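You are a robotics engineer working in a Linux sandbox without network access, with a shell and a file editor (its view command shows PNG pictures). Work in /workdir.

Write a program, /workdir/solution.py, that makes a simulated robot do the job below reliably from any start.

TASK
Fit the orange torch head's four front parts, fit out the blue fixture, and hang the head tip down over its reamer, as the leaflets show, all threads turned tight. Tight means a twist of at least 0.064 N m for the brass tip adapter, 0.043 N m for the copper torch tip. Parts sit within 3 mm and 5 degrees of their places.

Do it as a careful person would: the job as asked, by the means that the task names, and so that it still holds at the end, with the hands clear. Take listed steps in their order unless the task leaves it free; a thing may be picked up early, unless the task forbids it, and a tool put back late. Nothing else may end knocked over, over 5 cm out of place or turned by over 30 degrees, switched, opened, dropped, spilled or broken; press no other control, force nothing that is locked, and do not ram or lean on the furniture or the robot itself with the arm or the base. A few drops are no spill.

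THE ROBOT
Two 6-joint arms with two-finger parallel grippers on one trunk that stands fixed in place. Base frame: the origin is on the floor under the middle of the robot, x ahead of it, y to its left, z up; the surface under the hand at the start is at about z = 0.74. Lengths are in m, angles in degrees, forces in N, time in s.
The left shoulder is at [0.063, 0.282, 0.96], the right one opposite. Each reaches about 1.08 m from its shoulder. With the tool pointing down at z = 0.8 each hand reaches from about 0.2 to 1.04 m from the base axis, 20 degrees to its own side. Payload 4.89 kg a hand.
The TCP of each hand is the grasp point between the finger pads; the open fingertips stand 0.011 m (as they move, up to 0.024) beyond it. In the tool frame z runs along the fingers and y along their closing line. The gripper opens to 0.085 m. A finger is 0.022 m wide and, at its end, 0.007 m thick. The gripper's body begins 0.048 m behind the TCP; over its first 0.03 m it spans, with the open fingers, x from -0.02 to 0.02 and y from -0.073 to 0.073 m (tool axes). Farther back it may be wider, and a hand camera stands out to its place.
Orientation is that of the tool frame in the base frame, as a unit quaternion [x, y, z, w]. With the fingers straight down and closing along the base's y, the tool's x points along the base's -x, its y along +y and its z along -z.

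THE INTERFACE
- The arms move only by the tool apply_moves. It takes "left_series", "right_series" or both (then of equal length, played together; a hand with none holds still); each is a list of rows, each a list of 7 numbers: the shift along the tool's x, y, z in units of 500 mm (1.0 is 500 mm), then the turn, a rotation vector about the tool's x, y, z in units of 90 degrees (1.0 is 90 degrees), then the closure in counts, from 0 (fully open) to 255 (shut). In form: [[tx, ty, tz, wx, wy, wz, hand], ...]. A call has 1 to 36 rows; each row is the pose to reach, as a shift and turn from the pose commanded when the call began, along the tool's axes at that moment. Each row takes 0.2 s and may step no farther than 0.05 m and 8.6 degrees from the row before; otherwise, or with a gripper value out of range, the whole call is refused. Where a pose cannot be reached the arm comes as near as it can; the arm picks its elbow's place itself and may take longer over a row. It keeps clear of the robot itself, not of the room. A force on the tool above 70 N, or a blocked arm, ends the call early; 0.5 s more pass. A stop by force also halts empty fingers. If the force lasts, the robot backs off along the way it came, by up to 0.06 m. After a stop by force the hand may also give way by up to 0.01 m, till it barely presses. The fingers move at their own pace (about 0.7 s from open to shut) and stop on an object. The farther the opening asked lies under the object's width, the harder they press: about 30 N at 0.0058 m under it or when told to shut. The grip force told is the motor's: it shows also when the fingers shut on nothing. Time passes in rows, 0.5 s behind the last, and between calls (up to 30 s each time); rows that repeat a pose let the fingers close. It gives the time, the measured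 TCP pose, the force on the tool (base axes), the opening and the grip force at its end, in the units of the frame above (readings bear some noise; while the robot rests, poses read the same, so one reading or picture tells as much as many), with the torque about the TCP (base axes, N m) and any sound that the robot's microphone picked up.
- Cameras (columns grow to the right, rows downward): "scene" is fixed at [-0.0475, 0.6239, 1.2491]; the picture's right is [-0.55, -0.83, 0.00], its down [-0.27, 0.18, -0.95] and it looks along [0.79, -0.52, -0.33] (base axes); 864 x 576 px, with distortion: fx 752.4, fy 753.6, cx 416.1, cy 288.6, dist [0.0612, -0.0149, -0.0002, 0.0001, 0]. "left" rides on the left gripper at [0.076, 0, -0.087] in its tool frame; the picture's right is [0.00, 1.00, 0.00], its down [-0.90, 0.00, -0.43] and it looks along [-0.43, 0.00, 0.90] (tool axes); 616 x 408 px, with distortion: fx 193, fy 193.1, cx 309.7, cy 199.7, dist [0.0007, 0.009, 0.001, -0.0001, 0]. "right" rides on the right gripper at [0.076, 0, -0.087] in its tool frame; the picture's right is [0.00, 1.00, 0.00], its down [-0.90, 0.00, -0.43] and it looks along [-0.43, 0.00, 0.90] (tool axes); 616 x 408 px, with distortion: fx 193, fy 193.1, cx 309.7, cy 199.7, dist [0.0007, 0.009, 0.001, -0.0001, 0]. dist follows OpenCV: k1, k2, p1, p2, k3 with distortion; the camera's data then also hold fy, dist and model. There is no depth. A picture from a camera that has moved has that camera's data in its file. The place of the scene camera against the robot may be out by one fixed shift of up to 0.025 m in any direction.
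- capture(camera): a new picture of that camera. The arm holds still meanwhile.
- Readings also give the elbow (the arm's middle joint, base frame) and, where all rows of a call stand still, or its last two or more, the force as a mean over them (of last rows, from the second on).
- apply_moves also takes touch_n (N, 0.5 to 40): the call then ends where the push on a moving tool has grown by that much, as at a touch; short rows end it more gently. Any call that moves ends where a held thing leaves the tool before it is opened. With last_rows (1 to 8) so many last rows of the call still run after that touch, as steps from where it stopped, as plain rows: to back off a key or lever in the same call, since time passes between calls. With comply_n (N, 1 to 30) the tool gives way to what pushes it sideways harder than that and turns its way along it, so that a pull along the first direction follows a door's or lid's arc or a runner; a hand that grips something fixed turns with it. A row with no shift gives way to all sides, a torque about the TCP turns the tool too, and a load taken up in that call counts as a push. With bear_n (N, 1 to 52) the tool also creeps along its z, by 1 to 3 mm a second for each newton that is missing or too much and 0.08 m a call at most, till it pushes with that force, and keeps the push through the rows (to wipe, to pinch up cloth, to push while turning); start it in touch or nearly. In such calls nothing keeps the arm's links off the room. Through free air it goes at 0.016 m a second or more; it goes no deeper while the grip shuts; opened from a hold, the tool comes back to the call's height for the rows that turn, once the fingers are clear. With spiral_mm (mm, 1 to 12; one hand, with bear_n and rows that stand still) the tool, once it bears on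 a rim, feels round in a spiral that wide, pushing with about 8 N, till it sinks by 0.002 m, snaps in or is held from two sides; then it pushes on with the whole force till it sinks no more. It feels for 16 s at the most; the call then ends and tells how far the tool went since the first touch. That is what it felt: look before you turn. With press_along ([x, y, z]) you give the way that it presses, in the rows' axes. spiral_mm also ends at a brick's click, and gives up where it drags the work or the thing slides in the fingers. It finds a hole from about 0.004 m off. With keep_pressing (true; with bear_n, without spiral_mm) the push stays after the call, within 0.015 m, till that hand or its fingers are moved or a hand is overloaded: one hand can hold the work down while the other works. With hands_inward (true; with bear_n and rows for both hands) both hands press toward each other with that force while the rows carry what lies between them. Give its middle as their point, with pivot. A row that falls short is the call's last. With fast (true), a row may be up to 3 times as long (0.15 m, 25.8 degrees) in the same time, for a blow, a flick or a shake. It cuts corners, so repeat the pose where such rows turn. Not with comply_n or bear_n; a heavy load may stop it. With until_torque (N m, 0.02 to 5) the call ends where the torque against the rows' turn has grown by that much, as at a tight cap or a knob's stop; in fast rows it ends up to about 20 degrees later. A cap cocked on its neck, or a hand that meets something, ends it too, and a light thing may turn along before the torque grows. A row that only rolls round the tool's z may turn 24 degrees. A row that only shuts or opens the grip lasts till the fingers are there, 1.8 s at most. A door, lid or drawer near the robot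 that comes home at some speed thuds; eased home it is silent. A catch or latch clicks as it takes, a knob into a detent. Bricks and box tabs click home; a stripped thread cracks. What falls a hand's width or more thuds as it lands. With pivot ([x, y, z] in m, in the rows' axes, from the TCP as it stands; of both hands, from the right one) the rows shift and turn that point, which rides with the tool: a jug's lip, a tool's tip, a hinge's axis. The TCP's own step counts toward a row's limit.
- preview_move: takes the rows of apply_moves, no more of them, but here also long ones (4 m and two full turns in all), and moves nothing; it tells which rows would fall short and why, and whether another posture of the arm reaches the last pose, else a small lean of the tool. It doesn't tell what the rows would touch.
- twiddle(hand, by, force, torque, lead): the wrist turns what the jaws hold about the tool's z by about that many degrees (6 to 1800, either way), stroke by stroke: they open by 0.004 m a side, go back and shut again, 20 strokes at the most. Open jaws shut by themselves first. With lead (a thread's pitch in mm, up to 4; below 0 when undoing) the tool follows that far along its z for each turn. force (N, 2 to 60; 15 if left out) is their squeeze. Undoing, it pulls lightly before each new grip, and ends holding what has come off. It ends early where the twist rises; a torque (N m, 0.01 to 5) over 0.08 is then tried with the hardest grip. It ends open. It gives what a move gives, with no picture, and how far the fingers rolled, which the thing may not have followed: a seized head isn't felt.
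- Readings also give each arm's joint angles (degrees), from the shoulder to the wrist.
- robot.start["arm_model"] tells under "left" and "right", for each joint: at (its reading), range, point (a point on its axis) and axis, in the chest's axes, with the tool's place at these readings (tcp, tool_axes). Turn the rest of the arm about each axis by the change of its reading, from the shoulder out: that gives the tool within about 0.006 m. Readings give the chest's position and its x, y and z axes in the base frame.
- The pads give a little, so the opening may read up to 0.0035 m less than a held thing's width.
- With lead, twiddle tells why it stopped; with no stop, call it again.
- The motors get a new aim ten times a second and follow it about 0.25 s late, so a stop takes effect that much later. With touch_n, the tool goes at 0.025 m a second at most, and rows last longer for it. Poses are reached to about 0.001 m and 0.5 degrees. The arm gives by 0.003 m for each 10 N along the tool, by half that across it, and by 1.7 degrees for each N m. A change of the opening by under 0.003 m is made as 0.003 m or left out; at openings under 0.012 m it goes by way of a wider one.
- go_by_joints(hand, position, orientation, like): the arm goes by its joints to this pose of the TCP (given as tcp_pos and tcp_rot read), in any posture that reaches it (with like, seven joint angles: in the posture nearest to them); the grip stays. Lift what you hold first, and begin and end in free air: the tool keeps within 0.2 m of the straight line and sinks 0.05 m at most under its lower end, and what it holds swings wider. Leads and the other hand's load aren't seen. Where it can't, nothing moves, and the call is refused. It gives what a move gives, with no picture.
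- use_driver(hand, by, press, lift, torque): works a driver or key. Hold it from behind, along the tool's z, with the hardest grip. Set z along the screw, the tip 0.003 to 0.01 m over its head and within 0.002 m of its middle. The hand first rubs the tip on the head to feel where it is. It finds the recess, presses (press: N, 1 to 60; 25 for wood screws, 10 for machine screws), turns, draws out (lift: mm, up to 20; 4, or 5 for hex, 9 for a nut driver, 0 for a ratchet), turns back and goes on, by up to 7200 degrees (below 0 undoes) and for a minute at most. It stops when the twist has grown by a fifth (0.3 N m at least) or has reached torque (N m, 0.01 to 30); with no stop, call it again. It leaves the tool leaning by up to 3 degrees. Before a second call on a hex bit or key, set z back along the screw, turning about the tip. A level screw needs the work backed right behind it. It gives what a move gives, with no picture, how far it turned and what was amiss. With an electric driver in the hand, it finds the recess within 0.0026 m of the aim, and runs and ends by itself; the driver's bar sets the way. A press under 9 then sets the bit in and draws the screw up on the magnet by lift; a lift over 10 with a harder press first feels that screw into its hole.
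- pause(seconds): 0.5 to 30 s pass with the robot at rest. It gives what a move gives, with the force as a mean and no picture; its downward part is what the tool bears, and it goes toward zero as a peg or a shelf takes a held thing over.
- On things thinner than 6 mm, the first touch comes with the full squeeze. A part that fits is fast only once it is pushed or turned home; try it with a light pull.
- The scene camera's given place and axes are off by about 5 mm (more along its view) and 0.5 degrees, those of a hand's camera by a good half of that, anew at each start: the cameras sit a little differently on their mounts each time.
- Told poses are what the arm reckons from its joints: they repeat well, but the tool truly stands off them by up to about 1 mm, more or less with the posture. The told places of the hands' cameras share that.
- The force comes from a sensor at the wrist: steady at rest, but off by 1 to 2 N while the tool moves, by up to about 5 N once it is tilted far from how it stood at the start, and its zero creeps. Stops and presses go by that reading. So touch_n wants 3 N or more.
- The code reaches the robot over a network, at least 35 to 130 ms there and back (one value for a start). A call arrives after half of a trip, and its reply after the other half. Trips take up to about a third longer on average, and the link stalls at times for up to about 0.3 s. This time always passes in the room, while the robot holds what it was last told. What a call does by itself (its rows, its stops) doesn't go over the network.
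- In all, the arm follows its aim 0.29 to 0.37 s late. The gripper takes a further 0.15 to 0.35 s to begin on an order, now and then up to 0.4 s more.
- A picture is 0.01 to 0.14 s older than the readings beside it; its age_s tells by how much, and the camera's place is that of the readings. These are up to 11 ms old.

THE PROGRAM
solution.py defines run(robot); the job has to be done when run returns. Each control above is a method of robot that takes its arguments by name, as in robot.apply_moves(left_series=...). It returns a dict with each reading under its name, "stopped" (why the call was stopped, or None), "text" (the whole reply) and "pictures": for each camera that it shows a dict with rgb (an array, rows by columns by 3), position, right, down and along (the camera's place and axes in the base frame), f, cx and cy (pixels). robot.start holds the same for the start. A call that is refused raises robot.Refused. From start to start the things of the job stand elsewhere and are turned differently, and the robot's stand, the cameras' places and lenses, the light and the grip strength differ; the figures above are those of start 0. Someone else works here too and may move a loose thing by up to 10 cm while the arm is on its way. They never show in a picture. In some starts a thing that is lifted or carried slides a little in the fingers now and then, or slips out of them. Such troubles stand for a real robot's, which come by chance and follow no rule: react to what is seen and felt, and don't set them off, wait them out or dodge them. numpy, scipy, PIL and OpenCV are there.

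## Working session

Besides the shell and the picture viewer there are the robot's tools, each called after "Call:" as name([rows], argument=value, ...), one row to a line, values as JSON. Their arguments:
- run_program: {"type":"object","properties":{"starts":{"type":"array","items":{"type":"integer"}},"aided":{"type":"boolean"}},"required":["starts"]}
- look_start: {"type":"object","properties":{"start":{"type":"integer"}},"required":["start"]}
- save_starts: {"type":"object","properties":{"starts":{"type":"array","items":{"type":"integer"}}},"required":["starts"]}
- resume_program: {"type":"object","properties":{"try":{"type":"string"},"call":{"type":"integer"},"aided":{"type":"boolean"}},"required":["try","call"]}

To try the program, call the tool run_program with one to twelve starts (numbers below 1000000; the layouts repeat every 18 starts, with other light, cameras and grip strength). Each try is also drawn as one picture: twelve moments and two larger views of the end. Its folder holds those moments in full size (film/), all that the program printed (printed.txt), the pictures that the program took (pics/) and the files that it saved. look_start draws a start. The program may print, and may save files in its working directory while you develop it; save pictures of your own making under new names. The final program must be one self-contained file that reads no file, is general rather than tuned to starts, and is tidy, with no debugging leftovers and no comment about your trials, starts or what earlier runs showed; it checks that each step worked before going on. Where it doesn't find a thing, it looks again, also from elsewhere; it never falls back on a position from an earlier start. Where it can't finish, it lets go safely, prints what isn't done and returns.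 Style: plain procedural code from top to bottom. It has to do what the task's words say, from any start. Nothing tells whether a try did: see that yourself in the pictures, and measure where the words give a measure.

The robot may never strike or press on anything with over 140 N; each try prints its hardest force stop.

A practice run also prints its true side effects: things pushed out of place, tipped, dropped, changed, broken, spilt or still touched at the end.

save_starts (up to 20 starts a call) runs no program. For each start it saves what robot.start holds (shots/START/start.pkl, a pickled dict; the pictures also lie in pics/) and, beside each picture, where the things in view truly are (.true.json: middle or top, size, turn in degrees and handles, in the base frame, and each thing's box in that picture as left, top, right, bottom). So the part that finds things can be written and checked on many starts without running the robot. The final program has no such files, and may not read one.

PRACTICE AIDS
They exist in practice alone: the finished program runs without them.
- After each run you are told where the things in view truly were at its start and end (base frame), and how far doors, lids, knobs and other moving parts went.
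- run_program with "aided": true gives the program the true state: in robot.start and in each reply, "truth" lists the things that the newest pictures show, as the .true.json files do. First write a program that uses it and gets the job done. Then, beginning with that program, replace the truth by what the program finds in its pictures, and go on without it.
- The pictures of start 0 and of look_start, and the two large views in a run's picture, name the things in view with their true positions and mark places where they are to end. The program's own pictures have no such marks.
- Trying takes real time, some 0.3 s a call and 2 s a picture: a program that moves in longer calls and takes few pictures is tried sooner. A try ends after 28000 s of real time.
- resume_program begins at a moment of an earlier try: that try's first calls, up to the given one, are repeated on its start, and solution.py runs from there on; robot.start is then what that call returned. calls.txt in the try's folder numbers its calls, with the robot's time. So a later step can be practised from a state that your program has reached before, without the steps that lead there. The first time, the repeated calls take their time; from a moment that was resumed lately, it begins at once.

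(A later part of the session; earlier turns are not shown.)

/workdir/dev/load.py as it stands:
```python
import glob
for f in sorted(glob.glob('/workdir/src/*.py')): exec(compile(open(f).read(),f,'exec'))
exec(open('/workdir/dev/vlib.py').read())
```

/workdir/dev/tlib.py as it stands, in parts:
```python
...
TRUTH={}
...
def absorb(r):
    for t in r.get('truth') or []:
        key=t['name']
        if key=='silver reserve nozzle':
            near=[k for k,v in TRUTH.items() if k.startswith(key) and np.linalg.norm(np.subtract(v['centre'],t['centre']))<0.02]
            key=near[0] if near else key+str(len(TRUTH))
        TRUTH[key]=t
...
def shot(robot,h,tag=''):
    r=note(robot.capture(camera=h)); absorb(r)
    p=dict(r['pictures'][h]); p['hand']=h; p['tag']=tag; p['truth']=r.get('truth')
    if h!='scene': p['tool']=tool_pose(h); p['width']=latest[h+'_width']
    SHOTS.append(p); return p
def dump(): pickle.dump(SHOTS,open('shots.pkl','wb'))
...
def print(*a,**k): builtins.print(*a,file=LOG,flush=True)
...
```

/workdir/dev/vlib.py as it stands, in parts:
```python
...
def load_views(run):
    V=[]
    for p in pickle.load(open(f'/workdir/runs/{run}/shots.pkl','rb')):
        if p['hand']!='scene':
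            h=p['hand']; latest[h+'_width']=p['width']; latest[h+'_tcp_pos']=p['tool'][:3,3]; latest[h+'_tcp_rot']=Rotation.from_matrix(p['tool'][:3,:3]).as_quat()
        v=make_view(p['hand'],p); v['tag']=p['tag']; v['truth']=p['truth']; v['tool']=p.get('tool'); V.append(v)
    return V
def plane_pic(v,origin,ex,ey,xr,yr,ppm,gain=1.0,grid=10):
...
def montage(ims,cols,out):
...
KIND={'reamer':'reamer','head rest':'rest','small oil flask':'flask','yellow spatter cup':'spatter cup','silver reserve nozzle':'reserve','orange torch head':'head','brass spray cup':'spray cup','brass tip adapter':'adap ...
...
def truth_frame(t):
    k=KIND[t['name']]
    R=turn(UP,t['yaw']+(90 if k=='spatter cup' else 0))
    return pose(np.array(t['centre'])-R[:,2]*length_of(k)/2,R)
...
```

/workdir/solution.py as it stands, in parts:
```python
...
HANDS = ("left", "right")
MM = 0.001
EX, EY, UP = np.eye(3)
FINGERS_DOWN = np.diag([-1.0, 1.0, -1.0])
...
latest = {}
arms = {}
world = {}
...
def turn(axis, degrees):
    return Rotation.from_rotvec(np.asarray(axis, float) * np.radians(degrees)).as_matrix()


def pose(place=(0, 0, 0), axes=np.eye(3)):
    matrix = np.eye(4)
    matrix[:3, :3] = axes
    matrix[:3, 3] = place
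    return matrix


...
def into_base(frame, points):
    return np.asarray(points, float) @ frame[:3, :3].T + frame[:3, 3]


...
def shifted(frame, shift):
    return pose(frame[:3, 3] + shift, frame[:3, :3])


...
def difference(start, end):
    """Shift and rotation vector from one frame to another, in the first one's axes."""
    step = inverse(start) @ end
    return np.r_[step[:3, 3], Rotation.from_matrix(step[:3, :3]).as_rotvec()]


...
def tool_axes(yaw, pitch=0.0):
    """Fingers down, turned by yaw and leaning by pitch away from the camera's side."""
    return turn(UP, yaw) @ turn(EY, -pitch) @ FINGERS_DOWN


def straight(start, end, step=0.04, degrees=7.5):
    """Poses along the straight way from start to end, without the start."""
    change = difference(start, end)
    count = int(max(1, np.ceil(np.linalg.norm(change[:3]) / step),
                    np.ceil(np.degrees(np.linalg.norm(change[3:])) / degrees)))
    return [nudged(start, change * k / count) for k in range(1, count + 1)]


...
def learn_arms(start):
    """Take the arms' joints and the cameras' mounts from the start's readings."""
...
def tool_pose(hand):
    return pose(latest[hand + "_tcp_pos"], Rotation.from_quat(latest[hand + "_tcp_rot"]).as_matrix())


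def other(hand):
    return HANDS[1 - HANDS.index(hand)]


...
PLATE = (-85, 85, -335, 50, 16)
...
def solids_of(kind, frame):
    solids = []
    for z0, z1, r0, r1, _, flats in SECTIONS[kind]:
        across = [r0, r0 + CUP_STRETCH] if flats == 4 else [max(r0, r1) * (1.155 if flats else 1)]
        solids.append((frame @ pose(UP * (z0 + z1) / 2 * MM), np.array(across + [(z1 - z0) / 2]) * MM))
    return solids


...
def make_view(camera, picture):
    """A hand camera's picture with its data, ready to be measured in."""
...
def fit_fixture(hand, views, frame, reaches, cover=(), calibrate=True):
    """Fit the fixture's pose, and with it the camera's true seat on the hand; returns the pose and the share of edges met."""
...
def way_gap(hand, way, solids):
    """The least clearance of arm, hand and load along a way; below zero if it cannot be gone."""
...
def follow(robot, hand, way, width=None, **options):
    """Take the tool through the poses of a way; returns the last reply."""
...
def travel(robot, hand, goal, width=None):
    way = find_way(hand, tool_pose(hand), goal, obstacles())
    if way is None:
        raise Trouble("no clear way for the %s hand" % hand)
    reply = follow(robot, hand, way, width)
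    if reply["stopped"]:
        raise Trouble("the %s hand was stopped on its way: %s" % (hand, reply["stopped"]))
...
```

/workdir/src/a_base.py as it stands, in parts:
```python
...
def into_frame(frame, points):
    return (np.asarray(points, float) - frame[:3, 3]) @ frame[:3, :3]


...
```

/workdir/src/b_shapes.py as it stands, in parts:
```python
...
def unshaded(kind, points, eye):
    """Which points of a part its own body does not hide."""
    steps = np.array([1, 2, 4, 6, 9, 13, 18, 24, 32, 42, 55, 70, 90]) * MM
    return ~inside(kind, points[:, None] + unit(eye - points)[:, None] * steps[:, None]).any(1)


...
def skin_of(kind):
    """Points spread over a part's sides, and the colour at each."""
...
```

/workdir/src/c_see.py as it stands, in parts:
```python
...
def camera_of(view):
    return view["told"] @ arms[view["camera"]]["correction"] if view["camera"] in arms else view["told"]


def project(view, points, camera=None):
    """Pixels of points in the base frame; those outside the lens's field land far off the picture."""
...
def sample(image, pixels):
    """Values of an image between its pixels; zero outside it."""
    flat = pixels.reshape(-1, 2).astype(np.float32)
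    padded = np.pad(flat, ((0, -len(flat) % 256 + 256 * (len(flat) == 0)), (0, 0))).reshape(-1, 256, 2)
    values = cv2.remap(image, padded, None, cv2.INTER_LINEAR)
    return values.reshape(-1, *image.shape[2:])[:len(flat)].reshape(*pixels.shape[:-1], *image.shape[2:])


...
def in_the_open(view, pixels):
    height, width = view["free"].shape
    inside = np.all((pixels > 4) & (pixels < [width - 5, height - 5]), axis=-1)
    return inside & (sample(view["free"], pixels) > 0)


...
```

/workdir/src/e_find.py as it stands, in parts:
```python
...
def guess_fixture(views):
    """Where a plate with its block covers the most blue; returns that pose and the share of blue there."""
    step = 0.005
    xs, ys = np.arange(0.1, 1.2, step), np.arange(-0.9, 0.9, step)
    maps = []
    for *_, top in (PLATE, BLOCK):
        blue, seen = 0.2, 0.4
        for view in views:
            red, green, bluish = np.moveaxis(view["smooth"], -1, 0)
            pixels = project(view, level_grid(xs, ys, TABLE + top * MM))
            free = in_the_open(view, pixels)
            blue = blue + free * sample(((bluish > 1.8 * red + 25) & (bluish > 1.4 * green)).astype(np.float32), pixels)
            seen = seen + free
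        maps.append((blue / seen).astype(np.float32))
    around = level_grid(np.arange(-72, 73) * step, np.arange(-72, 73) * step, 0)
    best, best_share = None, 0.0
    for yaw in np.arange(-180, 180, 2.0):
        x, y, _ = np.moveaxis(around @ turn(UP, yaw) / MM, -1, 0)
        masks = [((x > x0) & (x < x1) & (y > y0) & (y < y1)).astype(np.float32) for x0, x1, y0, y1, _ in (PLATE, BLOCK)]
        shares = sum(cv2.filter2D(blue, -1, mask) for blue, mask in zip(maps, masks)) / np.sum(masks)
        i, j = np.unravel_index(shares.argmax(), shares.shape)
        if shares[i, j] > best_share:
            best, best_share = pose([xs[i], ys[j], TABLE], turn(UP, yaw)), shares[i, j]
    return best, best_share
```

```bash
cd /workdir && python - <<'EOF'
s=open('src/e_find.py').read()
s=s.replace("np.arange(-180, 180, 2.0)","np.arange(-90, 90, 2.0)")
s+='''

def find_fixture(views):
    """The fixture's pose, or None if the views do not show it well."""
    guess, _ = guess_fixture(views)
    about = guess @ pose([0, (PLATE[2] + PLATE[3]) * MM, 0], turn(UP, 180))
    frame, share = max((fit_fixture(HANDS[0], views, start, (8, 8, 6, 5, 4, 3, 2, 2), calibrate=False)
                        for start in (guess, about)), key=lambda fit: fit[1])
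    return frame if share > 0.35 else None
'''
open('src/e_find.py','w').write(s)
EOF
cat > src/f_survey.py <<'EOF'


# ---------------------------------------------------------------- looking round

def look(robot, hand):
    return make_view(hand, robot.capture(camera=hand)["pictures"][hand])


def park(robot, hand):
    goal = pose([0.4, 0.52 if hand == "left" else -0.52, TABLE + 0.38], FINGERS_DOWN)
    if np.linalg.norm(difference(tool_pose(hand), goal)) > 0.03:
        travel(robot, hand, goal)


def viewpoint(hand, spot, distance, yaw, pitch):
    """A free pose, as near to the wanted one as may be, from which the hand's camera sees the spot."""
    changes = [(farther, swerve, lean) for farther in (0, 0.03, 0.06, 0.1, 0.15, 0.2, 0.3)
               for swerve in (0, 25, -25, 50, -50) for lean in (0, 15, -15, 30, -30, 45)]
    solids = obstacles()
    for farther, swerve, lean in sorted(changes, key=lambda c: c[0] / 0.03 + abs(c[1]) / 25 + abs(c[2]) / 15):
        away = distance + farther
        tool = pose(spot, tool_axes(yaw + swerve, pitch + lean)) @ pose([0.18 * away, 0, -away] - arms[hand]["mount"][:3, 3])
        if way_gap(hand, [tool], solids) > 0.02:
            return tool
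    return None


def look_at(robot, hand, spot, distance, yaw=0, pitch=0):
    """Go and take a picture of a spot; the list is empty if the hand cannot get there."""
    park(robot, other(hand))
    tool = viewpoint(hand, spot, distance, yaw, pitch)
    if tool is None:
        return []
    travel(robot, hand, tool, 0.014)
    return [look(robot, hand)]
EOF
cat > dev/p6.py <<'EOF'
def look(robot,h,tag=''): return make_view(h,shot(robot,h,tag))
def obstacles(): return world['solids']
def run(robot):
  try:
    latest.update(robot.start); learn_arms(robot.start); absorb(robot.start)
    F=find_fixture([make_view(h,robot.start['pictures'][h]) for h in HANDS])
    for h in HANDS:
        T=tool_pose(h); follow(robot,h,straight(T,shifted(T,UP*max(0,1.1-T[2,3]))))
    world['solids']=[(pose([0.8,0,0.74]),np.array([0.55,1,0.27]))]
    world['solids']=[(F@pose([0.15,0,0]),np.array([0.35,1,0.27]))]
    for h,ys in (('right',(-250,-500)),('left',(200,-50))):
        for y in ys: print(h,y,len(look_at(robot,h,into_base(F,[0.12,y*MM,0]),0.42,0,15)),latest['time_s'],latest[h+'_tcp_pos'])
    S=[(F@pose([0.1,0,0]),np.array([0.35,1,0.125]))]
    for n,t in TRUTH.items():
        if 'leaflet' in n: S.append((pose(t['centre'],turn(UP,t['yaw']+90))@pose([-0.025,0,0],turn(EY,28)),np.array([0.008,0.21,0.155])))
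        if 'torch head'==n[-10:] and t['tilt']<10: S+=solids_of('head',pose(t['centre']-UP*0.097))
    world['solids']=S
    for h,yc,spots in (('left',-120,[(-120,30),(-120,270),(130,270),(130,30)]),('right',-170,[(-120,-300),(130,-300),(130,-550),(-120,-550)])):
        for yaw,pitch in ((100,-10),(-100,-10),(0,10)):
            print(h,yaw,len(look_at(robot,h,into_base(F,[0,yc*MM,0.02]),0.25,yaw,pitch)),latest['time_s'],latest[h+'_tcp_pos'])
        for x,y in spots: print(h,x,y,len(look_at(robot,h,into_base(F,[x*MM,y*MM,0]),0.26)),latest['time_s'],latest[h+'_tcp_pos'])
  finally:
    dump(); pickle.dump((robot.start,TRUTH),open('start.pkl','wb'))
EOF
cat src/*.py dev/tlib.py dev/p6.py > solution.py
```

```text
(no output)
```

Call:
run_program(starts=[8,14], aided=true)

```text
start 8: the program ran to its end; ended at 74 s after 41 calls; force stops 0; side effects: none; picture: runs/012_start8/film.png
truly, at the start (base frame, m): reamer middle [0.48, 0.325, 0.763], turned -90.0 degrees; head rest middle [0.449, -0.222, 0.8], turned -116.0 degrees; small oil flask middle [0.221, -0.083, 0.786], turned 167.0 degrees; yellow spatter cup middle [0.363, -0.316, 0.757], turned -88.0 degrees; silver reserve nozzle middle [0.331, -0.2, 0.776], turned 47.0 degrees; silver reserve nozzle middle [0.533, -0.434, 0.776], turned -116.0 degrees; silver reserve nozzle middle [0.522, -0.275, 0.776], turned -115.0 degrees; orange torch head middle [0.444, 0.266, 0.837], turned 84.0 degrees; brass spray cup middle [0.582, -0.237, 0.753], turned -88.0 degrees; brass tip adapter middle [0.518, 0.122, 0.756], turned 63.0 degrees; white gas diffuser middle [0.364, 0.507, 0.751], turned 142.0 degrees; copper torch tip middle [0.48, 0.375, 0.766], turned -90.0 degrees; copper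 torch nozzle middle [0.54, 0.266, 0.776], turned 119.0 degrees; fixture leaflet middle [0.736, -0.228, 0.873], turned -92.0 degrees; torch head leaflet middle [0.718, 0.346, 0.873], turned -98.0 degrees
truly, at the end (base frame, m): reamer middle [0.48, 0.325, 0.763], turned -90.0 degrees; head rest middle [0.449, -0.222, 0.8], turned -116.0 degrees; small oil flask middle [0.221, -0.083, 0.786], turned 167.0 degrees; yellow spatter cup middle [0.363, -0.316, 0.757], turned -88.0 degrees; silver reserve nozzle middle [0.331, -0.2, 0.776], turned 47.0 degrees; silver reserve nozzle middle [0.533, -0.434, 0.776], turned -116.0 degrees; silver reserve nozzle middle [0.522, -0.275, 0.776], turned -115.0 degrees; orange torch head middle [0.444, 0.266, 0.837], turned 84.0 degrees; brass spray cup middle [0.582, -0.237, 0.753], turned -88.0 degrees; brass tip adapter middle [0.518, 0.122, 0.756], turned 63.0 degrees; white gas diffuser middle [0.364, 0.507, 0.751], turned 142.0 degrees; copper torch tip middle [0.48, 0.375, 0.766], turned -90.0 degrees; copper torch nozzle middle [0.54, 0.266, 0.776], turned 119.0 degrees; fixture leaflet middle [0.736, -0.228, 0.873], turned -92.0 degrees

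start 14: the program ran to its end; ended at 82 s after 41 calls; force stops 0; side effects: none; picture: runs/012_start14/film.png
truly, at the start (base frame, m): reamer middle [0.773, 0.278, 0.753], turned 63.0 degrees; head rest middle [0.696, -0.351, 0.8], turned 82.0 degrees; small oil flask middle [0.79, -0.365, 0.786], turned 41.0 degrees; yellow spatter cup middle [0.65, -0.465, 0.757], turned -169.0 degrees; silver reserve nozzle middle [0.58, -0.181, 0.776], turned -159.0 degrees; silver reserve nozzle middle [0.877, -0.44, 0.776], turned 106.0 degrees; silver reserve nozzle middle [0.639, -0.026, 0.776], turned -177.0 degrees; orange torch head middle [0.775, 0.135, 0.853], turned -90.0 degrees; brass spray cup middle [0.907, -0.146, 0.753], turned 65.0 degrees; brass tip adapter middle [1.002, 0.051, 0.756], turned -4.0 degrees; white gas diffuser middle [0.567, 0.286, 0.751], turned -103.0 degrees; copper torch tip middle [0.825, 0.363, 0.754], turned -81.0 degrees; copper torch nozzle middle [0.737, 0.404, 0.776], turned 59.0 degrees
truly, at the end (base frame, m): reamer middle [0.773, 0.278, 0.753], turned 63.0 degrees; head rest middle [0.696, -0.351, 0.8], turned 82.0 degrees; small oil flask middle [0.79, -0.365, 0.786], turned 41.0 degrees; yellow spatter cup middle [0.65, -0.465, 0.757], turned -169.0 degrees; silver reserve nozzle middle [0.58, -0.181, 0.776], turned -159.0 degrees; silver reserve nozzle middle [0.877, -0.44, 0.776], turned 106.0 degrees; silver reserve nozzle middle [0.639, -0.026, 0.776], turned -177.0 degrees; orange torch head middle [0.775, 0.135, 0.853], turned -90.0 degrees; brass spray cup middle [0.907, -0.146, 0.753], turned 65.0 degrees; brass tip adapter middle [1.002, 0.051, 0.756], turned -4.0 degrees; white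 gas diffuser middle [0.567, 0.286, 0.751], turned -103.0 degrees; copper torch tip middle [0.825, 0.363, 0.754], turned -81.0 degrees; copper torch nozzle middle [0.737, 0.404, 0.776], turned 59.0 degrees; fixture leaflet middle [1.071, -0.301, 0.873], turned -91.0 degrees
```

```bash
cd /workdir; cut -c1-200 runs/012_start*/log.txt
```

```text
right -250 1 9.2 [0.8066, -0.1146, 1.0606]
right -500 1 11.8 [0.81, -0.3646, 1.0612]
left 200 1 21.0 [0.8027, 0.3351, 1.0609]
left -50 1 23.6 [0.8049, 0.0848, 1.0602]
left 100 1 27.6 [0.7624, 0.0724, 0.9136]
left -100 1 34.1 [0.7608, -0.0439, 0.9147]
left 0 1 38.1 [0.7739, 0.0143, 0.9246]
left -120 30 1 41.2 [0.6795, 0.1625, 0.9124]
left -120 270 1 43.6 [0.6769, 0.4024, 0.9117]
left 130 270 1 46.7 [0.9268, 0.4052, 0.9114]
left 130 30 1 49.1 [0.8859, 0.1722, 0.9127]
right 100 1 61.4 [0.7628, 0.0207, 0.9154]
right -100 1 67.8 [0.7626, -0.094, 0.9146]
right 0 1 71.9 [0.7736, -0.0354, 0.9253]
right -120 -300 1 74.1 [0.6827, -0.1668, 0.9116]
right 130 -300 1 76.5 [0.8871, -0.1651, 0.9137]
right 130 -550 1 79.1 [0.936, -0.4144, 0.9115]
right -120 -550 1 82.2 [0.6853, -0.4172, 0.9122]
right -250 1 9.1 [0.4595, -0.0639, 1.062]
right -500 1 11.7 [0.4582, -0.314, 1.0609]
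left 200 1 17.0 [0.4625, 0.3863, 1.0621]
left -50 1 19.6 [0.4606, 0.1344, 1.0605]
left 100 1 23.6 [0.4171, 0.1239, 0.9147]
left -100 1 30.0 [0.4154, 0.0086, 0.9148]
left 0 1 34.0 [0.429, 0.0654, 0.9264]
left -120 30 1 36.2 [0.3363, 0.2159, 0.9116]
left -120 270 1 38.8 [0.3369, 0.4558, 0.9135]
left 130 270 1 41.4 [0.5878, 0.4546, 0.9131]
left 130 30 1 43.8 [0.5844, 0.2146, 0.9146]
right 100 1 53.3 [0.4152, 0.0729, 0.9131]
right -100 1 59.7 [0.4163, -0.0414, 0.9161]
right 0 1 63.8 [0.4285, 0.0163, 0.926]
right -120 -300 1 65.9 [0.3338, -0.1136, 0.9129]
right 130 -300 1 68.7 [0.5853, -0.1134, 0.9135]
right 130 -550 1 71.2 [0.583, -0.3632, 0.9124]
right -120 -550 1 73.8 [0.3338, -0.3646, 0.9139]
```

Call:
run_program(starts=[2,4,5,7,11,12,13,15], aided=true)

```text
start 2: the program ran to its end; ended at 86 s after 41 calls; force stops 0; side effects: none; picture: runs/013_start2/film.png
truly, at the start (base frame, m): reamer middle [0.785, 0.127, 0.753], turned -25.0 degrees; head rest middle [0.858, -0.44, 0.8], turned -8.0 degrees; small oil flask middle [0.899, -0.06, 0.786], turned -60.0 degrees; yellow spatter cup middle [0.868, -0.203, 0.757], turned -42.0 degrees; silver reserve nozzle middle [0.591, -0.387, 0.776], turned 68.0 degrees; silver reserve nozzle middle [0.686, -0.503, 0.776], turned -92.0 degrees; silver reserve nozzle middle [0.77, -0.446, 0.776], turned -48.0 degrees; orange torch head middle [0.725, 0.035, 0.853], turned -90.0 degrees; brass spray cup middle [0.59, -0.1, 0.753], turned -118.0 degrees; brass tip adapter middle [0.581, -0.189, 0.756], turned -63.0 degrees; white gas diffuser middle [0.848, -0.001, 0.751], turned 6.0 degrees; copper torch tip middle [0.81, 0.151, 0.745], turned 11.0 degrees; copper torch nozzle middle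 [0.624, -0.008, 0.776], turned 140.0 degrees
truly, at the end (base frame, m): reamer middle [0.785, 0.127, 0.753], turned -25.0 degrees; head rest middle [0.858, -0.44, 0.8], turned -8.0 degrees; small oil flask middle [0.899, -0.06, 0.786], turned -60.0 degrees; yellow spatter cup middle [0.868, -0.203, 0.757], turned -42.0 degrees; silver reserve nozzle middle [0.591, -0.387, 0.776], turned 68.0 degrees; silver reserve nozzle middle [0.686, -0.503, 0.776], turned -92.0 degrees; silver reserve nozzle middle [0.77, -0.446, 0.776], turned -48.0 degrees; orange torch head middle [0.725, 0.035, 0.853], turned -90.0 degrees; brass spray cup middle [0.59, -0.1, 0.753], turned -118.0 degrees; brass tip adapter middle [0.581, -0.189, 0.756], turned -63.0 degrees; white gas diffuser middle [0.848, -0.001, 0.751], turned 6.0 degrees; copper torch tip middle [0.81, 0.151, 0.745], turned 11.0 degrees; copper torch nozzle middle [0.624, -0.008, 0.776], turned 140.0 degrees; fixture leaflet middle [1.044, -0.349, 0.873], turned -84.0 degrees

start 4: the program ran to its end; ended at 77 s after 41 calls; force stops 0; side effects: none; picture: runs/013_start4/film.png
truly, at the start (base frame, m): reamer middle [0.736, 0.17, 0.759], turned 121.0 degrees; head rest middle [0.692, -0.02, 0.8], turned -121.0 degrees; small oil flask middle [0.443, -0.07, 0.786], turned 172.0 degrees; yellow spatter cup middle [0.469, -0.304, 0.757], turned 91.0 degrees; silver reserve nozzle middle [0.615, -0.382, 0.776], turned 2.0 degrees; silver reserve nozzle middle [0.565, -0.348, 0.776], turned 2.0 degrees; silver reserve nozzle middle [0.698, -0.29, 0.776], turned -133.0 degrees; orange torch head middle [0.478, 0.287, 0.766], turned 39.0 degrees; brass spray cup middle [0.474,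 -0.224, 0.753], turned -166.0 degrees; brass tip adapter middle [0.443, 0.328, 0.746], turned 105.0 degrees; white gas diffuser middle [0.424, 0.025, 0.751], turned -92.0 degrees; copper torch tip middle [0.63, 0.325, 0.766], turned -90.0 degrees; copper torch nozzle middle [0.724, 0.229, 0.776], turned 54.0 degrees; fixture leaflet middle [0.864, -0.34, 0.873], turned -94.0 degrees; torch head leaflet middle [0.876, 0.341, 0.873], turned -92.0 degrees
truly, at the end (base frame, m): reamer middle [0.736, 0.17, 0.759], turned 121.0 degrees; head rest middle [0.692, -0.02, 0.8], turned -121.0 degrees; small oil flask middle [0.443, -0.07, 0.786], turned 172.0 degrees; yellow spatter cup middle [0.469, -0.304, 0.757], turned 91.0 degrees; silver reserve nozzle middle [0.565, -0.348, 0.776], turned 2.0 degrees; orange torch head middle [0.478, 0.287, 0.766], turned 39.0 degrees; brass spray cup middle [0.474, -0.224, 0.753], turned -166.0 degrees; brass tip adapter middle [0.443, 0.328, 0.746], turned 105.0 degrees; white gas diffuser middle [0.424, 0.025, 0.751], turned -92.0 degrees; copper torch tip middle [0.63, 0.325, 0.766], turned -90.0 degrees; copper torch nozzle middle [0.724, 0.229, 0.776], turned 54.0 degrees; fixture leaflet middle [0.864, -0.34, 0.873], turned -94.0 degrees

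start 5: the program ran to its end; ended at 79 s after 41 calls; force stops 0; side effects: none; picture: runs/013_start5/film.png
truly, at the start (base frame, m): reamer middle [0.73, 0.225, 0.763], turned -90.0 degrees; head rest middle [0.548, -0.102, 0.8], turned 35.0 degrees; small oil flask middle [0.686, -0.555, 0.786], turned 0.0 degrees; yellow spatter cup middle [0.614, -0.377, 0.757], turned 56.0 degrees; silver reserve nozzle middle [0.546, -0.272, 0.776], turned -107.0 degrees; silver reserve nozzle middle [0.534, 0.028, 0.776], turned -137.0 degrees; silver reserve nozzle middle [0.745, -0.371, 0.776], turned -21.0 degrees; orange torch head middle [0.642, 0.298, 0.766], turned 159.0 degrees; brass spray cup middle [0.485, -0.266, 0.753], turned 26.0 degrees; brass tip adapter middle [0.627, 0.38, 0.756], turned -159.0 degrees; white gas diffuser middle [0.58, 0.278, 0.751], turned 174.0 degrees; copper torch tip middle [0.738, 0.309, 0.754], turned 72.0 degrees; copper torch nozzle middle [0.57, 0.095, 0.776], turned -72.0 degrees; fixture leaflet middle [0.976, -0.263, 0.873], turned -86.0 degrees
truly, at the end (base frame, m): reamer middle [0.73, 0.225, 0.763], turned -90.0 degrees; head rest middle [0.548, -0.102, 0.8], turned 35.0 degrees; small oil flask middle [0.686, -0.555, 0.786], turned 0.0 degrees; yellow spatter cup middle [0.614, -0.377, 0.757], turned 56.0 degrees; silver reserve nozzle middle [0.546, -0.272, 0.776], turned -107.0 degrees; silver reserve nozzle middle [0.534, 0.028, 0.776], turned -137.0 degrees; silver reserve nozzle middle [0.745, -0.371, 0.776], turned -21.0 degrees; orange torch head middle [0.642, 0.298, 0.766], turned 159.0 degrees; brass spray cup middle [0.485, -0.266, 0.753], turned 26.0 degrees; brass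 tip adapter middle [0.627, 0.38, 0.756], turned -159.0 degrees; white gas diffuser middle [0.58, 0.278, 0.751], turned 174.0 degrees; copper torch tip middle [0.738, 0.309, 0.754], turned 72.0 degrees; copper torch nozzle middle [0.57, 0.095, 0.776], turned -72.0 degrees; fixture leaflet middle [0.976, -0.263, 0.873], turned -86.0 degrees

start 7: the program ran to its end; ended at 81 s after 41 calls; force stops 0; side effects: none; picture: runs/013_start7/film.png
truly, at the start (base frame, m): reamer middle [0.697, 0.23, 0.752], turned 21.0 degrees; head rest middle [0.545, -0.33, 0.8], turned 79.0 degrees; small oil flask middle [0.455, -0.358, 0.786], turned -136.0 degrees; yellow spatter cup middle [0.647, -0.262, 0.757], turned 151.0 degrees; silver reserve nozzle middle [0.789, -0.04, 0.776], turned 81.0 degrees; silver reserve nozzle middle [0.731, -0.296, 0.776], turned 114.0 degrees; silver reserve nozzle middle [0.637, -0.445, 0.776], turned 121.0 degrees; orange torch head middle [0.625, 0.135, 0.853], turned -90.0 degrees; brass spray cup middle [0.432, -0.082, 0.753], turned -24.0 degrees; brass tip adapter middle [0.812, 0.207, 0.756], turned 97.0 degrees; white gas diffuser middle [0.502, 0.054, 0.751], turned -140.0 degrees; copper torch tip middle [0.68, 0.325, 0.766], turned -90.0 degrees; copper torch nozzle middle [0.513, 0.249, 0.776], turned -80.0 degrees; torch head leaflet middle [0.96, 0.33, 0.873], turned -89.0 degrees
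truly, at the end (base frame, m): reamer middle [0.697, 0.23, 0.752], turned 21.0 degrees; head rest middle [0.545, -0.33, 0.8], turned 79.0 degrees; small oil flask middle [0.455, -0.358, 0.786], turned -136.0 degrees; yellow spatter cup middle [0.647, -0.262, 0.757], turned 151.0 degrees; silver reserve nozzle middle [0.789, -0.04, 0.776], turned 81.0 degrees; silver reserve nozzle middle [0.731, -0.296, 0.776], turned 114.0 degrees; silver reserve nozzle middle [0.637, -0.445, 0.776], turned 121.0 degrees; orange torch head middle [0.625, 0.135, 0.853], turned -90.0 degrees; brass spray cup middle [0.432, -0.082, 0.753], turned -24.0 degrees; brass tip adapter middle [0.812, 0.207, 0.756], turned 97.0 degrees; white gas diffuser middle [0.502, 0.054, 0.751], turned -140.0 degrees; copper torch tip middle [0.68, 0.325, 0.766], turned -90.0 degrees; copper torch nozzle middle [0.513, 0.249, 0.776], turned -80.0 degrees; fixture leaflet middle [0.927, -0.323, 0.873], turned -98.0 degrees

start 11: the program ran to its end; ended at 80 s after 41 calls; force stops 0; side effects: none; picture: runs/013_start11/film.png
truly, at the start (base frame, m): reamer middle [0.78, 0.325, 0.763], turned -90.0 degrees; head rest middle [0.836, -0.027, 0.8], turned 98.0 degrees; small oil flask middle [0.793, -0.289, 0.786], turned 144.0 degrees; yellow spatter cup middle [0.648, -0.405, 0.757], turned -131.0 degrees; silver reserve nozzle middle [0.847, -0.166, 0.776], turned 165.0 degrees; silver reserve nozzle middle [0.638, -0.192, 0.776], turned -124.0 degrees; silver reserve nozzle middle [0.585, -0.217, 0.776], turned -20.0 degrees; orange torch head middle [0.714, 0.39, 0.766], turned 136.0 degrees; brass spray cup middle [0.714, -0.23, 0.753], turned -113.0 degrees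; brass tip adapter middle [0.589, 0.408, 0.756], turned 147.0 degrees; white gas diffuser middle [0.899, 0.041, 0.751], turned -7.0 degrees; copper torch tip middle [0.78, 0.375, 0.766], turned -90.0 degrees; copper torch nozzle middle [0.66, 0.453, 0.753], turned 37.0 degrees; torch head leaflet middle [1.034, 0.326, 0.873], turned -91.0 degrees
truly, at the end (base frame, m): reamer middle [0.78, 0.325, 0.763], turned -90.0 degrees; head rest middle [0.836, -0.027, 0.8], turned 98.0 degrees; small oil flask middle [0.793, -0.289, 0.786], turned 144.0 degrees; yellow spatter cup middle [0.648, -0.405, 0.757], turned -131.0 degrees; silver reserve nozzle middle [0.847, -0.166, 0.776], turned 165.0 degrees; silver reserve nozzle middle [0.638, -0.192, 0.776], turned -124.0 degrees; silver reserve nozzle middle [0.585, -0.217, 0.776], turned -20.0 degrees; orange torch head middle [0.714, 0.39, 0.766], turned 136.0 degrees; brass spray cup middle [0.714, -0.23, 0.753], turned -113.0 degrees; brass tip adapter middle [0.589, 0.408, 0.756], turned 147.0 degrees; white gas diffuser middle [0.899, 0.041, 0.751], turned -7.0 degrees; copper torch tip middle [0.78, 0.375, 0.766], turned -90.0 degrees; copper torch nozzle middle [0.66, 0.453, 0.753], turned 37.0 degrees; fixture leaflet middle [1.002, -0.259, 0.873], turned -91.0 degrees

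start 12: the program ran to its end; ended at 86 s after 41 calls; force stops 0; side effects: none; picture: runs/013_start12/film.png
truly, at the start (base frame, m): reamer middle [0.821, 0.227, 0.752], turned 24.0 degrees; head rest middle [0.568, -0.106, 0.8], turned -55.0 degrees; small oil flask middle [0.828, -0.344, 0.786], turned 178.0 degrees; yellow spatter cup middle [0.617, -0.428, 0.757], turned 172.0 degrees; silver reserve nozzle middle [0.756, -0.294, 0.776], turned 147.0 degrees; silver reserve nozzle middle [0.666, -0.018, 0.776], turned 146.0 degrees; silver reserve nozzle middle [0.577, -0.234, 0.776], turned 54.0 degrees; orange torch head middle [0.775, 0.135, 0.853], turned -90.0 degrees; brass spray cup middle [0.698, -0.426, 0.753], turned -70.0 degrees; brass tip adapter middle [0.96, 0.05, 0.756], turned 154.0 degrees; white gas diffuser middle [0.891, 0.216, 0.751], turned 105.0 degrees; copper torch tip middle [0.809, 0.36, 0.754], turned 18.0 degrees; copper torch nozzle middle [0.608, 0.188, 0.776], turned 166.0 degrees
truly, at the end (base frame, m): reamer middle [0.821, 0.227, 0.752], turned 24.0 degrees; head rest middle [0.568, -0.106, 0.8], turned -55.0 degrees; small oil flask middle [0.828, -0.344, 0.786], turned 178.0 degrees; yellow spatter cup middle [0.617, -0.428, 0.757], turned 172.0 degrees; silver reserve nozzle middle [0.756, -0.294, 0.776], turned 147.0 degrees; silver reserve nozzle middle [0.666, -0.018, 0.776], turned 146.0 degrees; silver reserve nozzle middle [0.577, -0.234, 0.776], turned 54.0 degrees; orange torch head middle [0.775, 0.135, 0.853], turned -90.0 degrees; brass spray cup middle [0.698, -0.426, 0.753], turned -70.0 degrees; brass tip adapter middle [0.96, 0.05, 0.756], turned 154.0 degrees;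 white gas diffuser middle [0.891, 0.216, 0.751], turned 105.0 degrees; copper torch tip middle [0.809, 0.36, 0.754], turned 18.0 degrees; copper torch nozzle middle [0.608, 0.188, 0.776], turned 166.0 degrees; fixture leaflet middle [1.077, -0.279, 0.873], turned -77.0 degrees

start 13: the program ran to its end; ended at 78 s after 41 calls; force stops 0; side effects: none; picture: runs/013_start13/film.png
truly, at the start (base frame, m): reamer middle [0.731, 0.375, 0.763], turned -92.0 degrees; head rest middle [0.642, -0.176, 0.8], turned -29.0 degrees; small oil flask middle [0.778, -0.31, 0.786], turned -88.0 degrees; yellow spatter cup middle [0.749, -0.148, 0.757], turned -138.0 degrees; silver reserve nozzle middle [0.473, -0.187, 0.776], turned 12.0 degrees; silver reserve nozzle middle [0.487, -0.056, 0.776], turned -50.0 degrees; silver reserve nozzle middle [0.817, -0.248, 0.776], turned 129.0 degrees; orange torch head middle [0.533, 0.443, 0.766], turned 170.0 degrees; brass spray cup middle [0.621, -0.378, 0.753], turned -64.0 degrees; brass tip adapter middle [0.616, 0.296, 0.756], turned 85.0 degrees; white gas diffuser middle [0.499, 0.153, 0.751], turned -137.0 degrees; copper torch tip middle [0.73, 0.425, 0.766], turned -90.0 degrees; copper torch nozzle middle [0.493, 0.443, 0.776], turned 65.0 degrees; fixture leaflet middle [0.949, -0.2, 0.873], turned -90.0 degrees
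truly, at the end (base frame, m): reamer middle [0.731, 0.375, 0.763], turned -92.0 degrees; head rest middle [0.642, -0.176, 0.8], turned -29.0 degrees; small oil flask middle [0.778, -0.31, 0.786], turned -88.0 degrees; yellow spatter cup middle [0.749, -0.148, 0.757], turned -138.0 degrees; silver reserve nozzle middle [0.473, -0.187, 0.776], turned 12.0 degrees; silver reserve nozzle middle [0.487, -0.056, 0.776], turned -50.0 degrees; silver reserve nozzle middle [0.817, -0.248, 0.776], turned 129.0 degrees; orange torch head middle [0.533, 0.443, 0.766], turned 170.0 degrees; brass spray cup middle [0.621, -0.378, 0.753], turned -64.0 degrees; brass tip adapter middle [0.616, 0.296, 0.756], turned 85.0 degrees; white gas diffuser middle [0.499, 0.153, 0.751], turned -137.0 degrees; copper torch tip middle [0.73, 0.425, 0.766], turned -90.0 degrees; copper torch nozzle middle [0.493, 0.443, 0.776], turned 65.0 degrees; fixture leaflet middle [0.949, -0.2, 0.873], turned -90.0 degrees

start 15: the program ran to its end; ended at 80 s after 41 calls; force stops 0; side effects: none; picture: runs/013_start15/film.png
truly, at the start (base frame, m): reamer middle [0.583, 0.15, 0.759], turned 66.0 degrees; head rest middle [0.739, -0.245, 0.8], turned -6.0 degrees; small oil flask middle [0.465, -0.375, 0.786], turned -37.0 degrees; yellow spatter cup middle [0.483, -0.265, 0.757], turned 126.0 degrees; silver reserve nozzle middle [0.666, -0.431, 0.776], turned 20.0 degrees; silver reserve nozzle middle [0.731, -0.496, 0.776], turned 64.0 degrees; silver reserve nozzle middle [0.555, -0.505, 0.776], turned -33.0 degrees; orange torch head middle [0.625, 0.035, 0.853], turned -90.0 degrees; brass spray cup middle [0.744, -0.17, 0.753], turned -153.0 degrees;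 brass tip adapter middle [0.496, 0.076, 0.756], turned 136.0 degrees; white gas diffuser middle [0.635, 0.215, 0.751], turned -98.0 degrees; copper torch tip middle [0.711, 0.235, 0.745], turned -75.0 degrees; copper torch nozzle middle [0.647, 0.308, 0.776], turned 17.0 degrees; torch head leaflet middle [0.881, 0.205, 0.873], turned -89.0 degrees
truly, at the end (base frame, m): reamer middle [0.583, 0.15, 0.759], turned 66.0 degrees; head rest middle [0.739, -0.245, 0.8], turned -6.0 degrees; small oil flask middle [0.465, -0.375, 0.786], turned -37.0 degrees; yellow spatter cup middle [0.483, -0.265, 0.757], turned 126.0 degrees; silver reserve nozzle middle [0.666, -0.431, 0.776], turned 20.0 degrees; silver reserve nozzle middle [0.731, -0.496, 0.776], turned 64.0 degrees; silver reserve nozzle middle [0.555, -0.505, 0.776], turned -33.0 degrees; orange torch head middle [0.625, 0.035, 0.853], turned -90.0 degrees; brass spray cup middle [0.744, -0.17, 0.753], turned -153.0 degrees; brass tip adapter middle [0.496, 0.076, 0.756], turned 136.0 degrees; white gas diffuser middle [0.635, 0.215, 0.751], turned -98.0 degrees; copper torch tip middle [0.711, 0.235, 0.745], turned -75.0 degrees; copper torch nozzle middle [0.647, 0.308, 0.776], turned 17.0 degrees; fixture leaflet middle [0.926, -0.384, 0.873], turned -96.0 degrees
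```

```bash
cd /workdir; cat > /tmp/t.py <<'EOF'
exec(open('/workdir/dev/load.py').read())
P=pickle.load(open('/workdir/runs/012_start14/shots.pkl','rb'))
montage([Image.fromarray(np.asarray(P[i]['rgb'],np.uint8)) for i in (0,2,6,8,9,10,15,16,17)],3,'/workdir/v/a.png')
EOF
python /tmp/t.py
```

```text
(1848, 1224)
```

View /workdir/v/a.png

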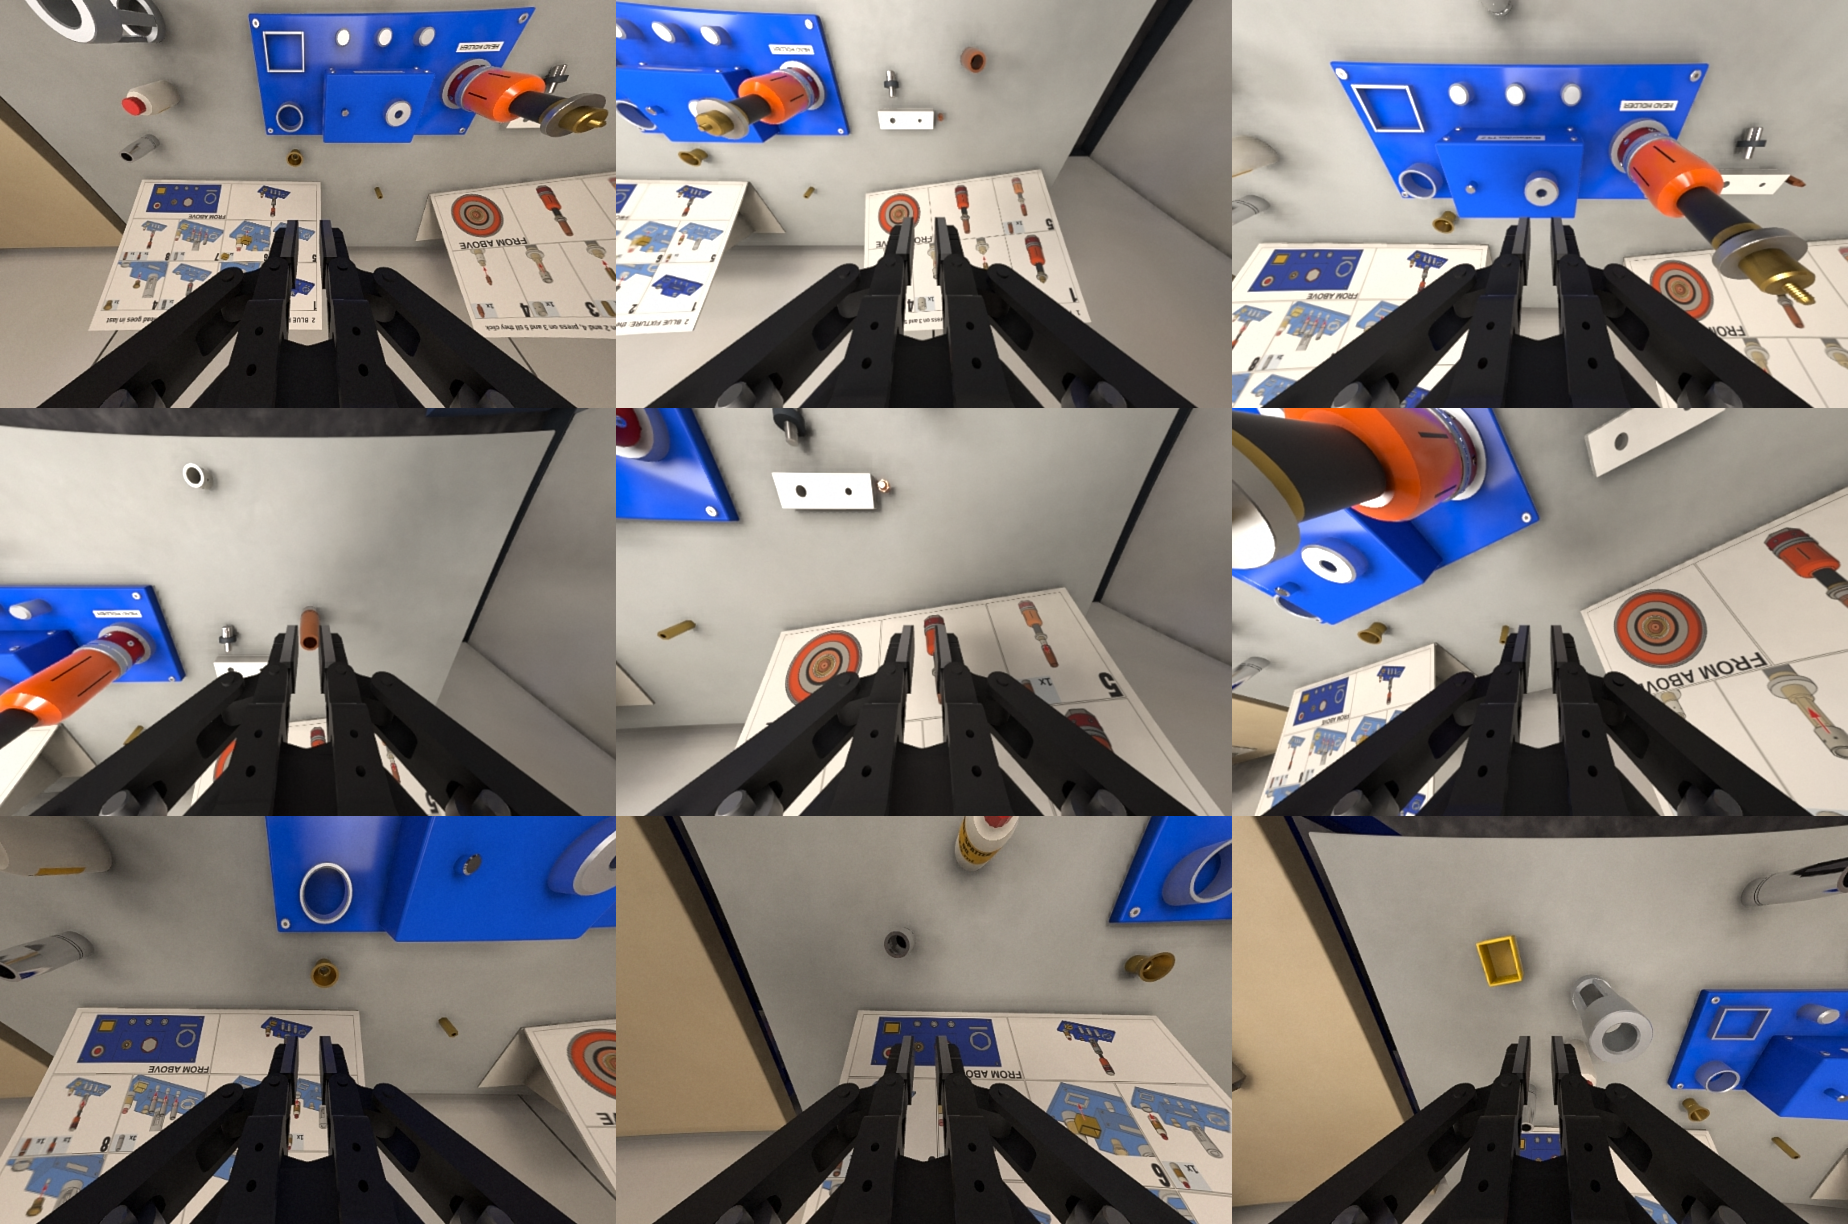

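```bash
cd /workdir
cat >> dev/vlib.py <<'EOF'
RUNS={s:('012' if s in(8,14) else '013')+'_start%d'%s for s in (2,4,5,7,8,11,12,13,14,15)}
import os
def load_survey(s):
    d,T=pickle.load(open(f'/workdir/runs/{RUNS[s]}/start.pkl','rb')); latest.update(d); learn_arms(d)
    V0=[make_view(h,d['pictures'][h]) for h in HANDS]; V=load_views(RUNS[s])
    c=f'/workdir/runs/{RUNS[s]}/cal.pkl'
    if not os.path.exists(c):
        F=find_fixture(V0); fx={}
        for h in HANDS: fx[h],sh=fit_fixture(h,[v for v in V if v['camera']==h],F,(8,8,6,5,4,3,2,1.5,1.5,1.5))
        pickle.dump((fx,{h:arms[h]['correction'] for h in HANDS}),open(c,'wb'))
    fx,co=pickle.load(open(c,'rb'))
    for h in HANDS: arms[h]['correction']=co[h]; arms[h]['fixture']=fx[h]
    world.clear(); world['fixture']=fx['left']
    return V0,V,list(T.values())
EOF
cat > /tmp/t.py <<'EOF'
exec(open('/workdir/dev/load.py').read())
import collections
D=collections.defaultdict(list); ims=[]
for s in RUNS:
    V0,V,T=load_survey(s)
    print(s,[arms[h]['fixture'][:3,3].round(4) for h in HANDS],[((np.array(t['centre'])-world['fixture'][:3,3]).round(2)[:2],t['yaw']) for t in T if 'leaflet' in t['name']])
    wb={}
    for h in HANDS:
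        L=np.vstack([np.log(v['smooth'][v['free']>0]+10) for v in V0 if v['camera']==h]); wb[h]=np.median(-np.diff(L,axis=1),0)
    for t in T:
        if 'leaflet' in t['name'] and s in (14,):
            B=pose(t['centre'],turn(UP,t['yaw']+90))@pose([-0.025,0,0],turn(EY,28))
            v=V[0] if 'fixture' in t['name'] else V[2]
            ims.append(plane_pic(v,B[:3,3],-B[:3,1],B[:3,2],(-240,240),(-180,180),1.6,grid=30))
        if t['name'] not in KIND or t['tilt']>5: continue
        k=KIND[t['name']]; F=truth_frame(t); P,C=skin_of(k)
        for v in V:
            eye=into_frame(F,camera_of(v)[:3,3])
            if np.linalg.norm(eye)>0.36: continue
            px=project(v,into_base(F,P*[.6,.6,1])); ok=in_the_open(v,px)&unshaded(k,P,eye)
            ch=-np.diff(np.log(sample(v['smooth'],px)+10),axis=1)-wb[v['camera']]
            for c,x in zip(C[ok],ch[ok]): D[k,str(c)].append([np.degrees(np.arctan2(x[1],x[0])),np.hypot(*x)])
for k,x in sorted(D.items()): x=np.array(x); print(k,len(x),'hue',np.percentile(x[:,0],[10,50,90]).round(),'sat',np.percentile(x[:,1],[10,50,90]).round(2))
montage(ims,2,'/workdir/v/a.png')
EOF
python /tmp/t.py
```

```text
2 [array([0.7249, 0.0344, 0.7398]), array([0.7243, 0.0351, 0.7387])] [(array([ 0.32, -0.38]), -84.0), (array([0.28, 0.19]), -87.0)]
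4 [array([0.5749, 0.1356, 0.7399]), array([0.5758, 0.1349, 0.7394])] [(array([ 0.29, -0.48]), -94.0), (array([0.3 , 0.21]), -92.0)]
5 [array([0.6753, 0.0849, 0.7384]), array([0.6758, 0.0854, 0.7388])] [(array([ 0.3 , -0.35]), -86.0), (array([0.31, 0.13]), -96.0)]
7 [array([0.6255, 0.1357, 0.7394]), array([0.6247, 0.1353, 0.7388])] [(array([0.33, 0.19]), -89.0), (array([ 0.3 , -0.46]), -98.0)]
8 [array([0.4247, 0.1857, 0.7387]), array([0.4263, 0.1849, 0.7388])] [(array([ 0.31, -0.41]), -92.0), (array([0.29, 0.16]), -98.0)]
11 [array([0.7255, 0.1859, 0.7385]), array([0.7254, 0.1855, 0.7381])] [(array([0.31, 0.14]), -91.0), (array([ 0.28, -0.44]), -91.0)]
12 [array([0.7756, 0.1345, 0.7384]), array([0.7733, 0.1358, 0.739 ])] [(array([ 0.3 , -0.41]), -77.0), (array([0.29, 0.19]), -103.0)]
13 [array([0.6747, 0.2352, 0.7388]), array([0.6751, 0.2358, 0.7394])] [(array([ 0.27, -0.44]), -90.0), (array([0.27, 0.24]), -90.0)]
14 [array([0.7746, 0.1346, 0.7384]), array([0.7751, 0.135 , 0.7391])] [(array([ 0.3 , -0.44]), -91.0), (array([0.3 , 0.27]), -80.0)]
15 [array([0.6251, 0.0351, 0.7399]), array([0.6257, 0.0349, 0.7397])] [(array([0.26, 0.17]), -89.0), (array([ 0.3 , -0.42]), -96.0)]
('adapter', 'brass') 636 hue [-133.   72.   75.] sat [0.19 0.49 1.  ]
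('diffuser', 'grey') 923 hue [-82.  66.  90.] sat [0.01 0.03 0.05]
('flask', 'grey') 1364 hue [ 4. 63. 78.] sat [0.03 0.07 1.12]
('flask', 'red') 402 hue [-3.  1.  4.] sat [0.68 1.03 1.22]
('head', 'brass') 213 hue [61. 72. 77.] sat [0.14 0.55 0.67]
('head', 'copper') 698 hue [ 5. 34. 52.] sat [0.62 0.97 1.39]
('head', 'dark') 445 hue [-96. -73.  57.] sat [0.07 0.18 0.3 ]
('head', 'grey') 298 hue [-49.  -2.  37.] sat [0.11 0.82 0.93]
('head', 'red') 301 hue [-108.  -64.   -4.] sat [0.12 0.43 0.82]
('nozzle', 'copper') 1292 hue [-41.  34.  40.] sat [0.34 0.52 0.62]
('nozzle', 'grey') 267 hue [-21.  29.  35.] sat [0.18 0.35 0.5 ]
('reamer', 'dark') 286 hue [-135. -122.   35.] sat [0.01 0.09 0.12]
('reamer', 'grey') 258 hue [-110.   11.   63.] sat [0.01 0.03 0.07]
('reserve', 'chrome') 4697 hue [-151. -104.  156.] sat [0.01 0.02 0.11]
('rest', 'grey') 1408 hue [-145. -118. -103.] sat [0.03 0.06 0.43]
('rest', 'open') 1239 hue [-149. -114. -100.] sat [0.02 0.06 0.38]
('spatter cup', 'brass') 504 hue [74. 80. 83.] sat [0.7  1.13 1.54]
('spray cup', 'brass') 622 hue [68. 72. 79.] sat [0.36 0.54 0.81]
('tip', 'copper') 438 hue [28. 36. 48.] sat [0.04 0.31 0.58]
(1536, 576)
```

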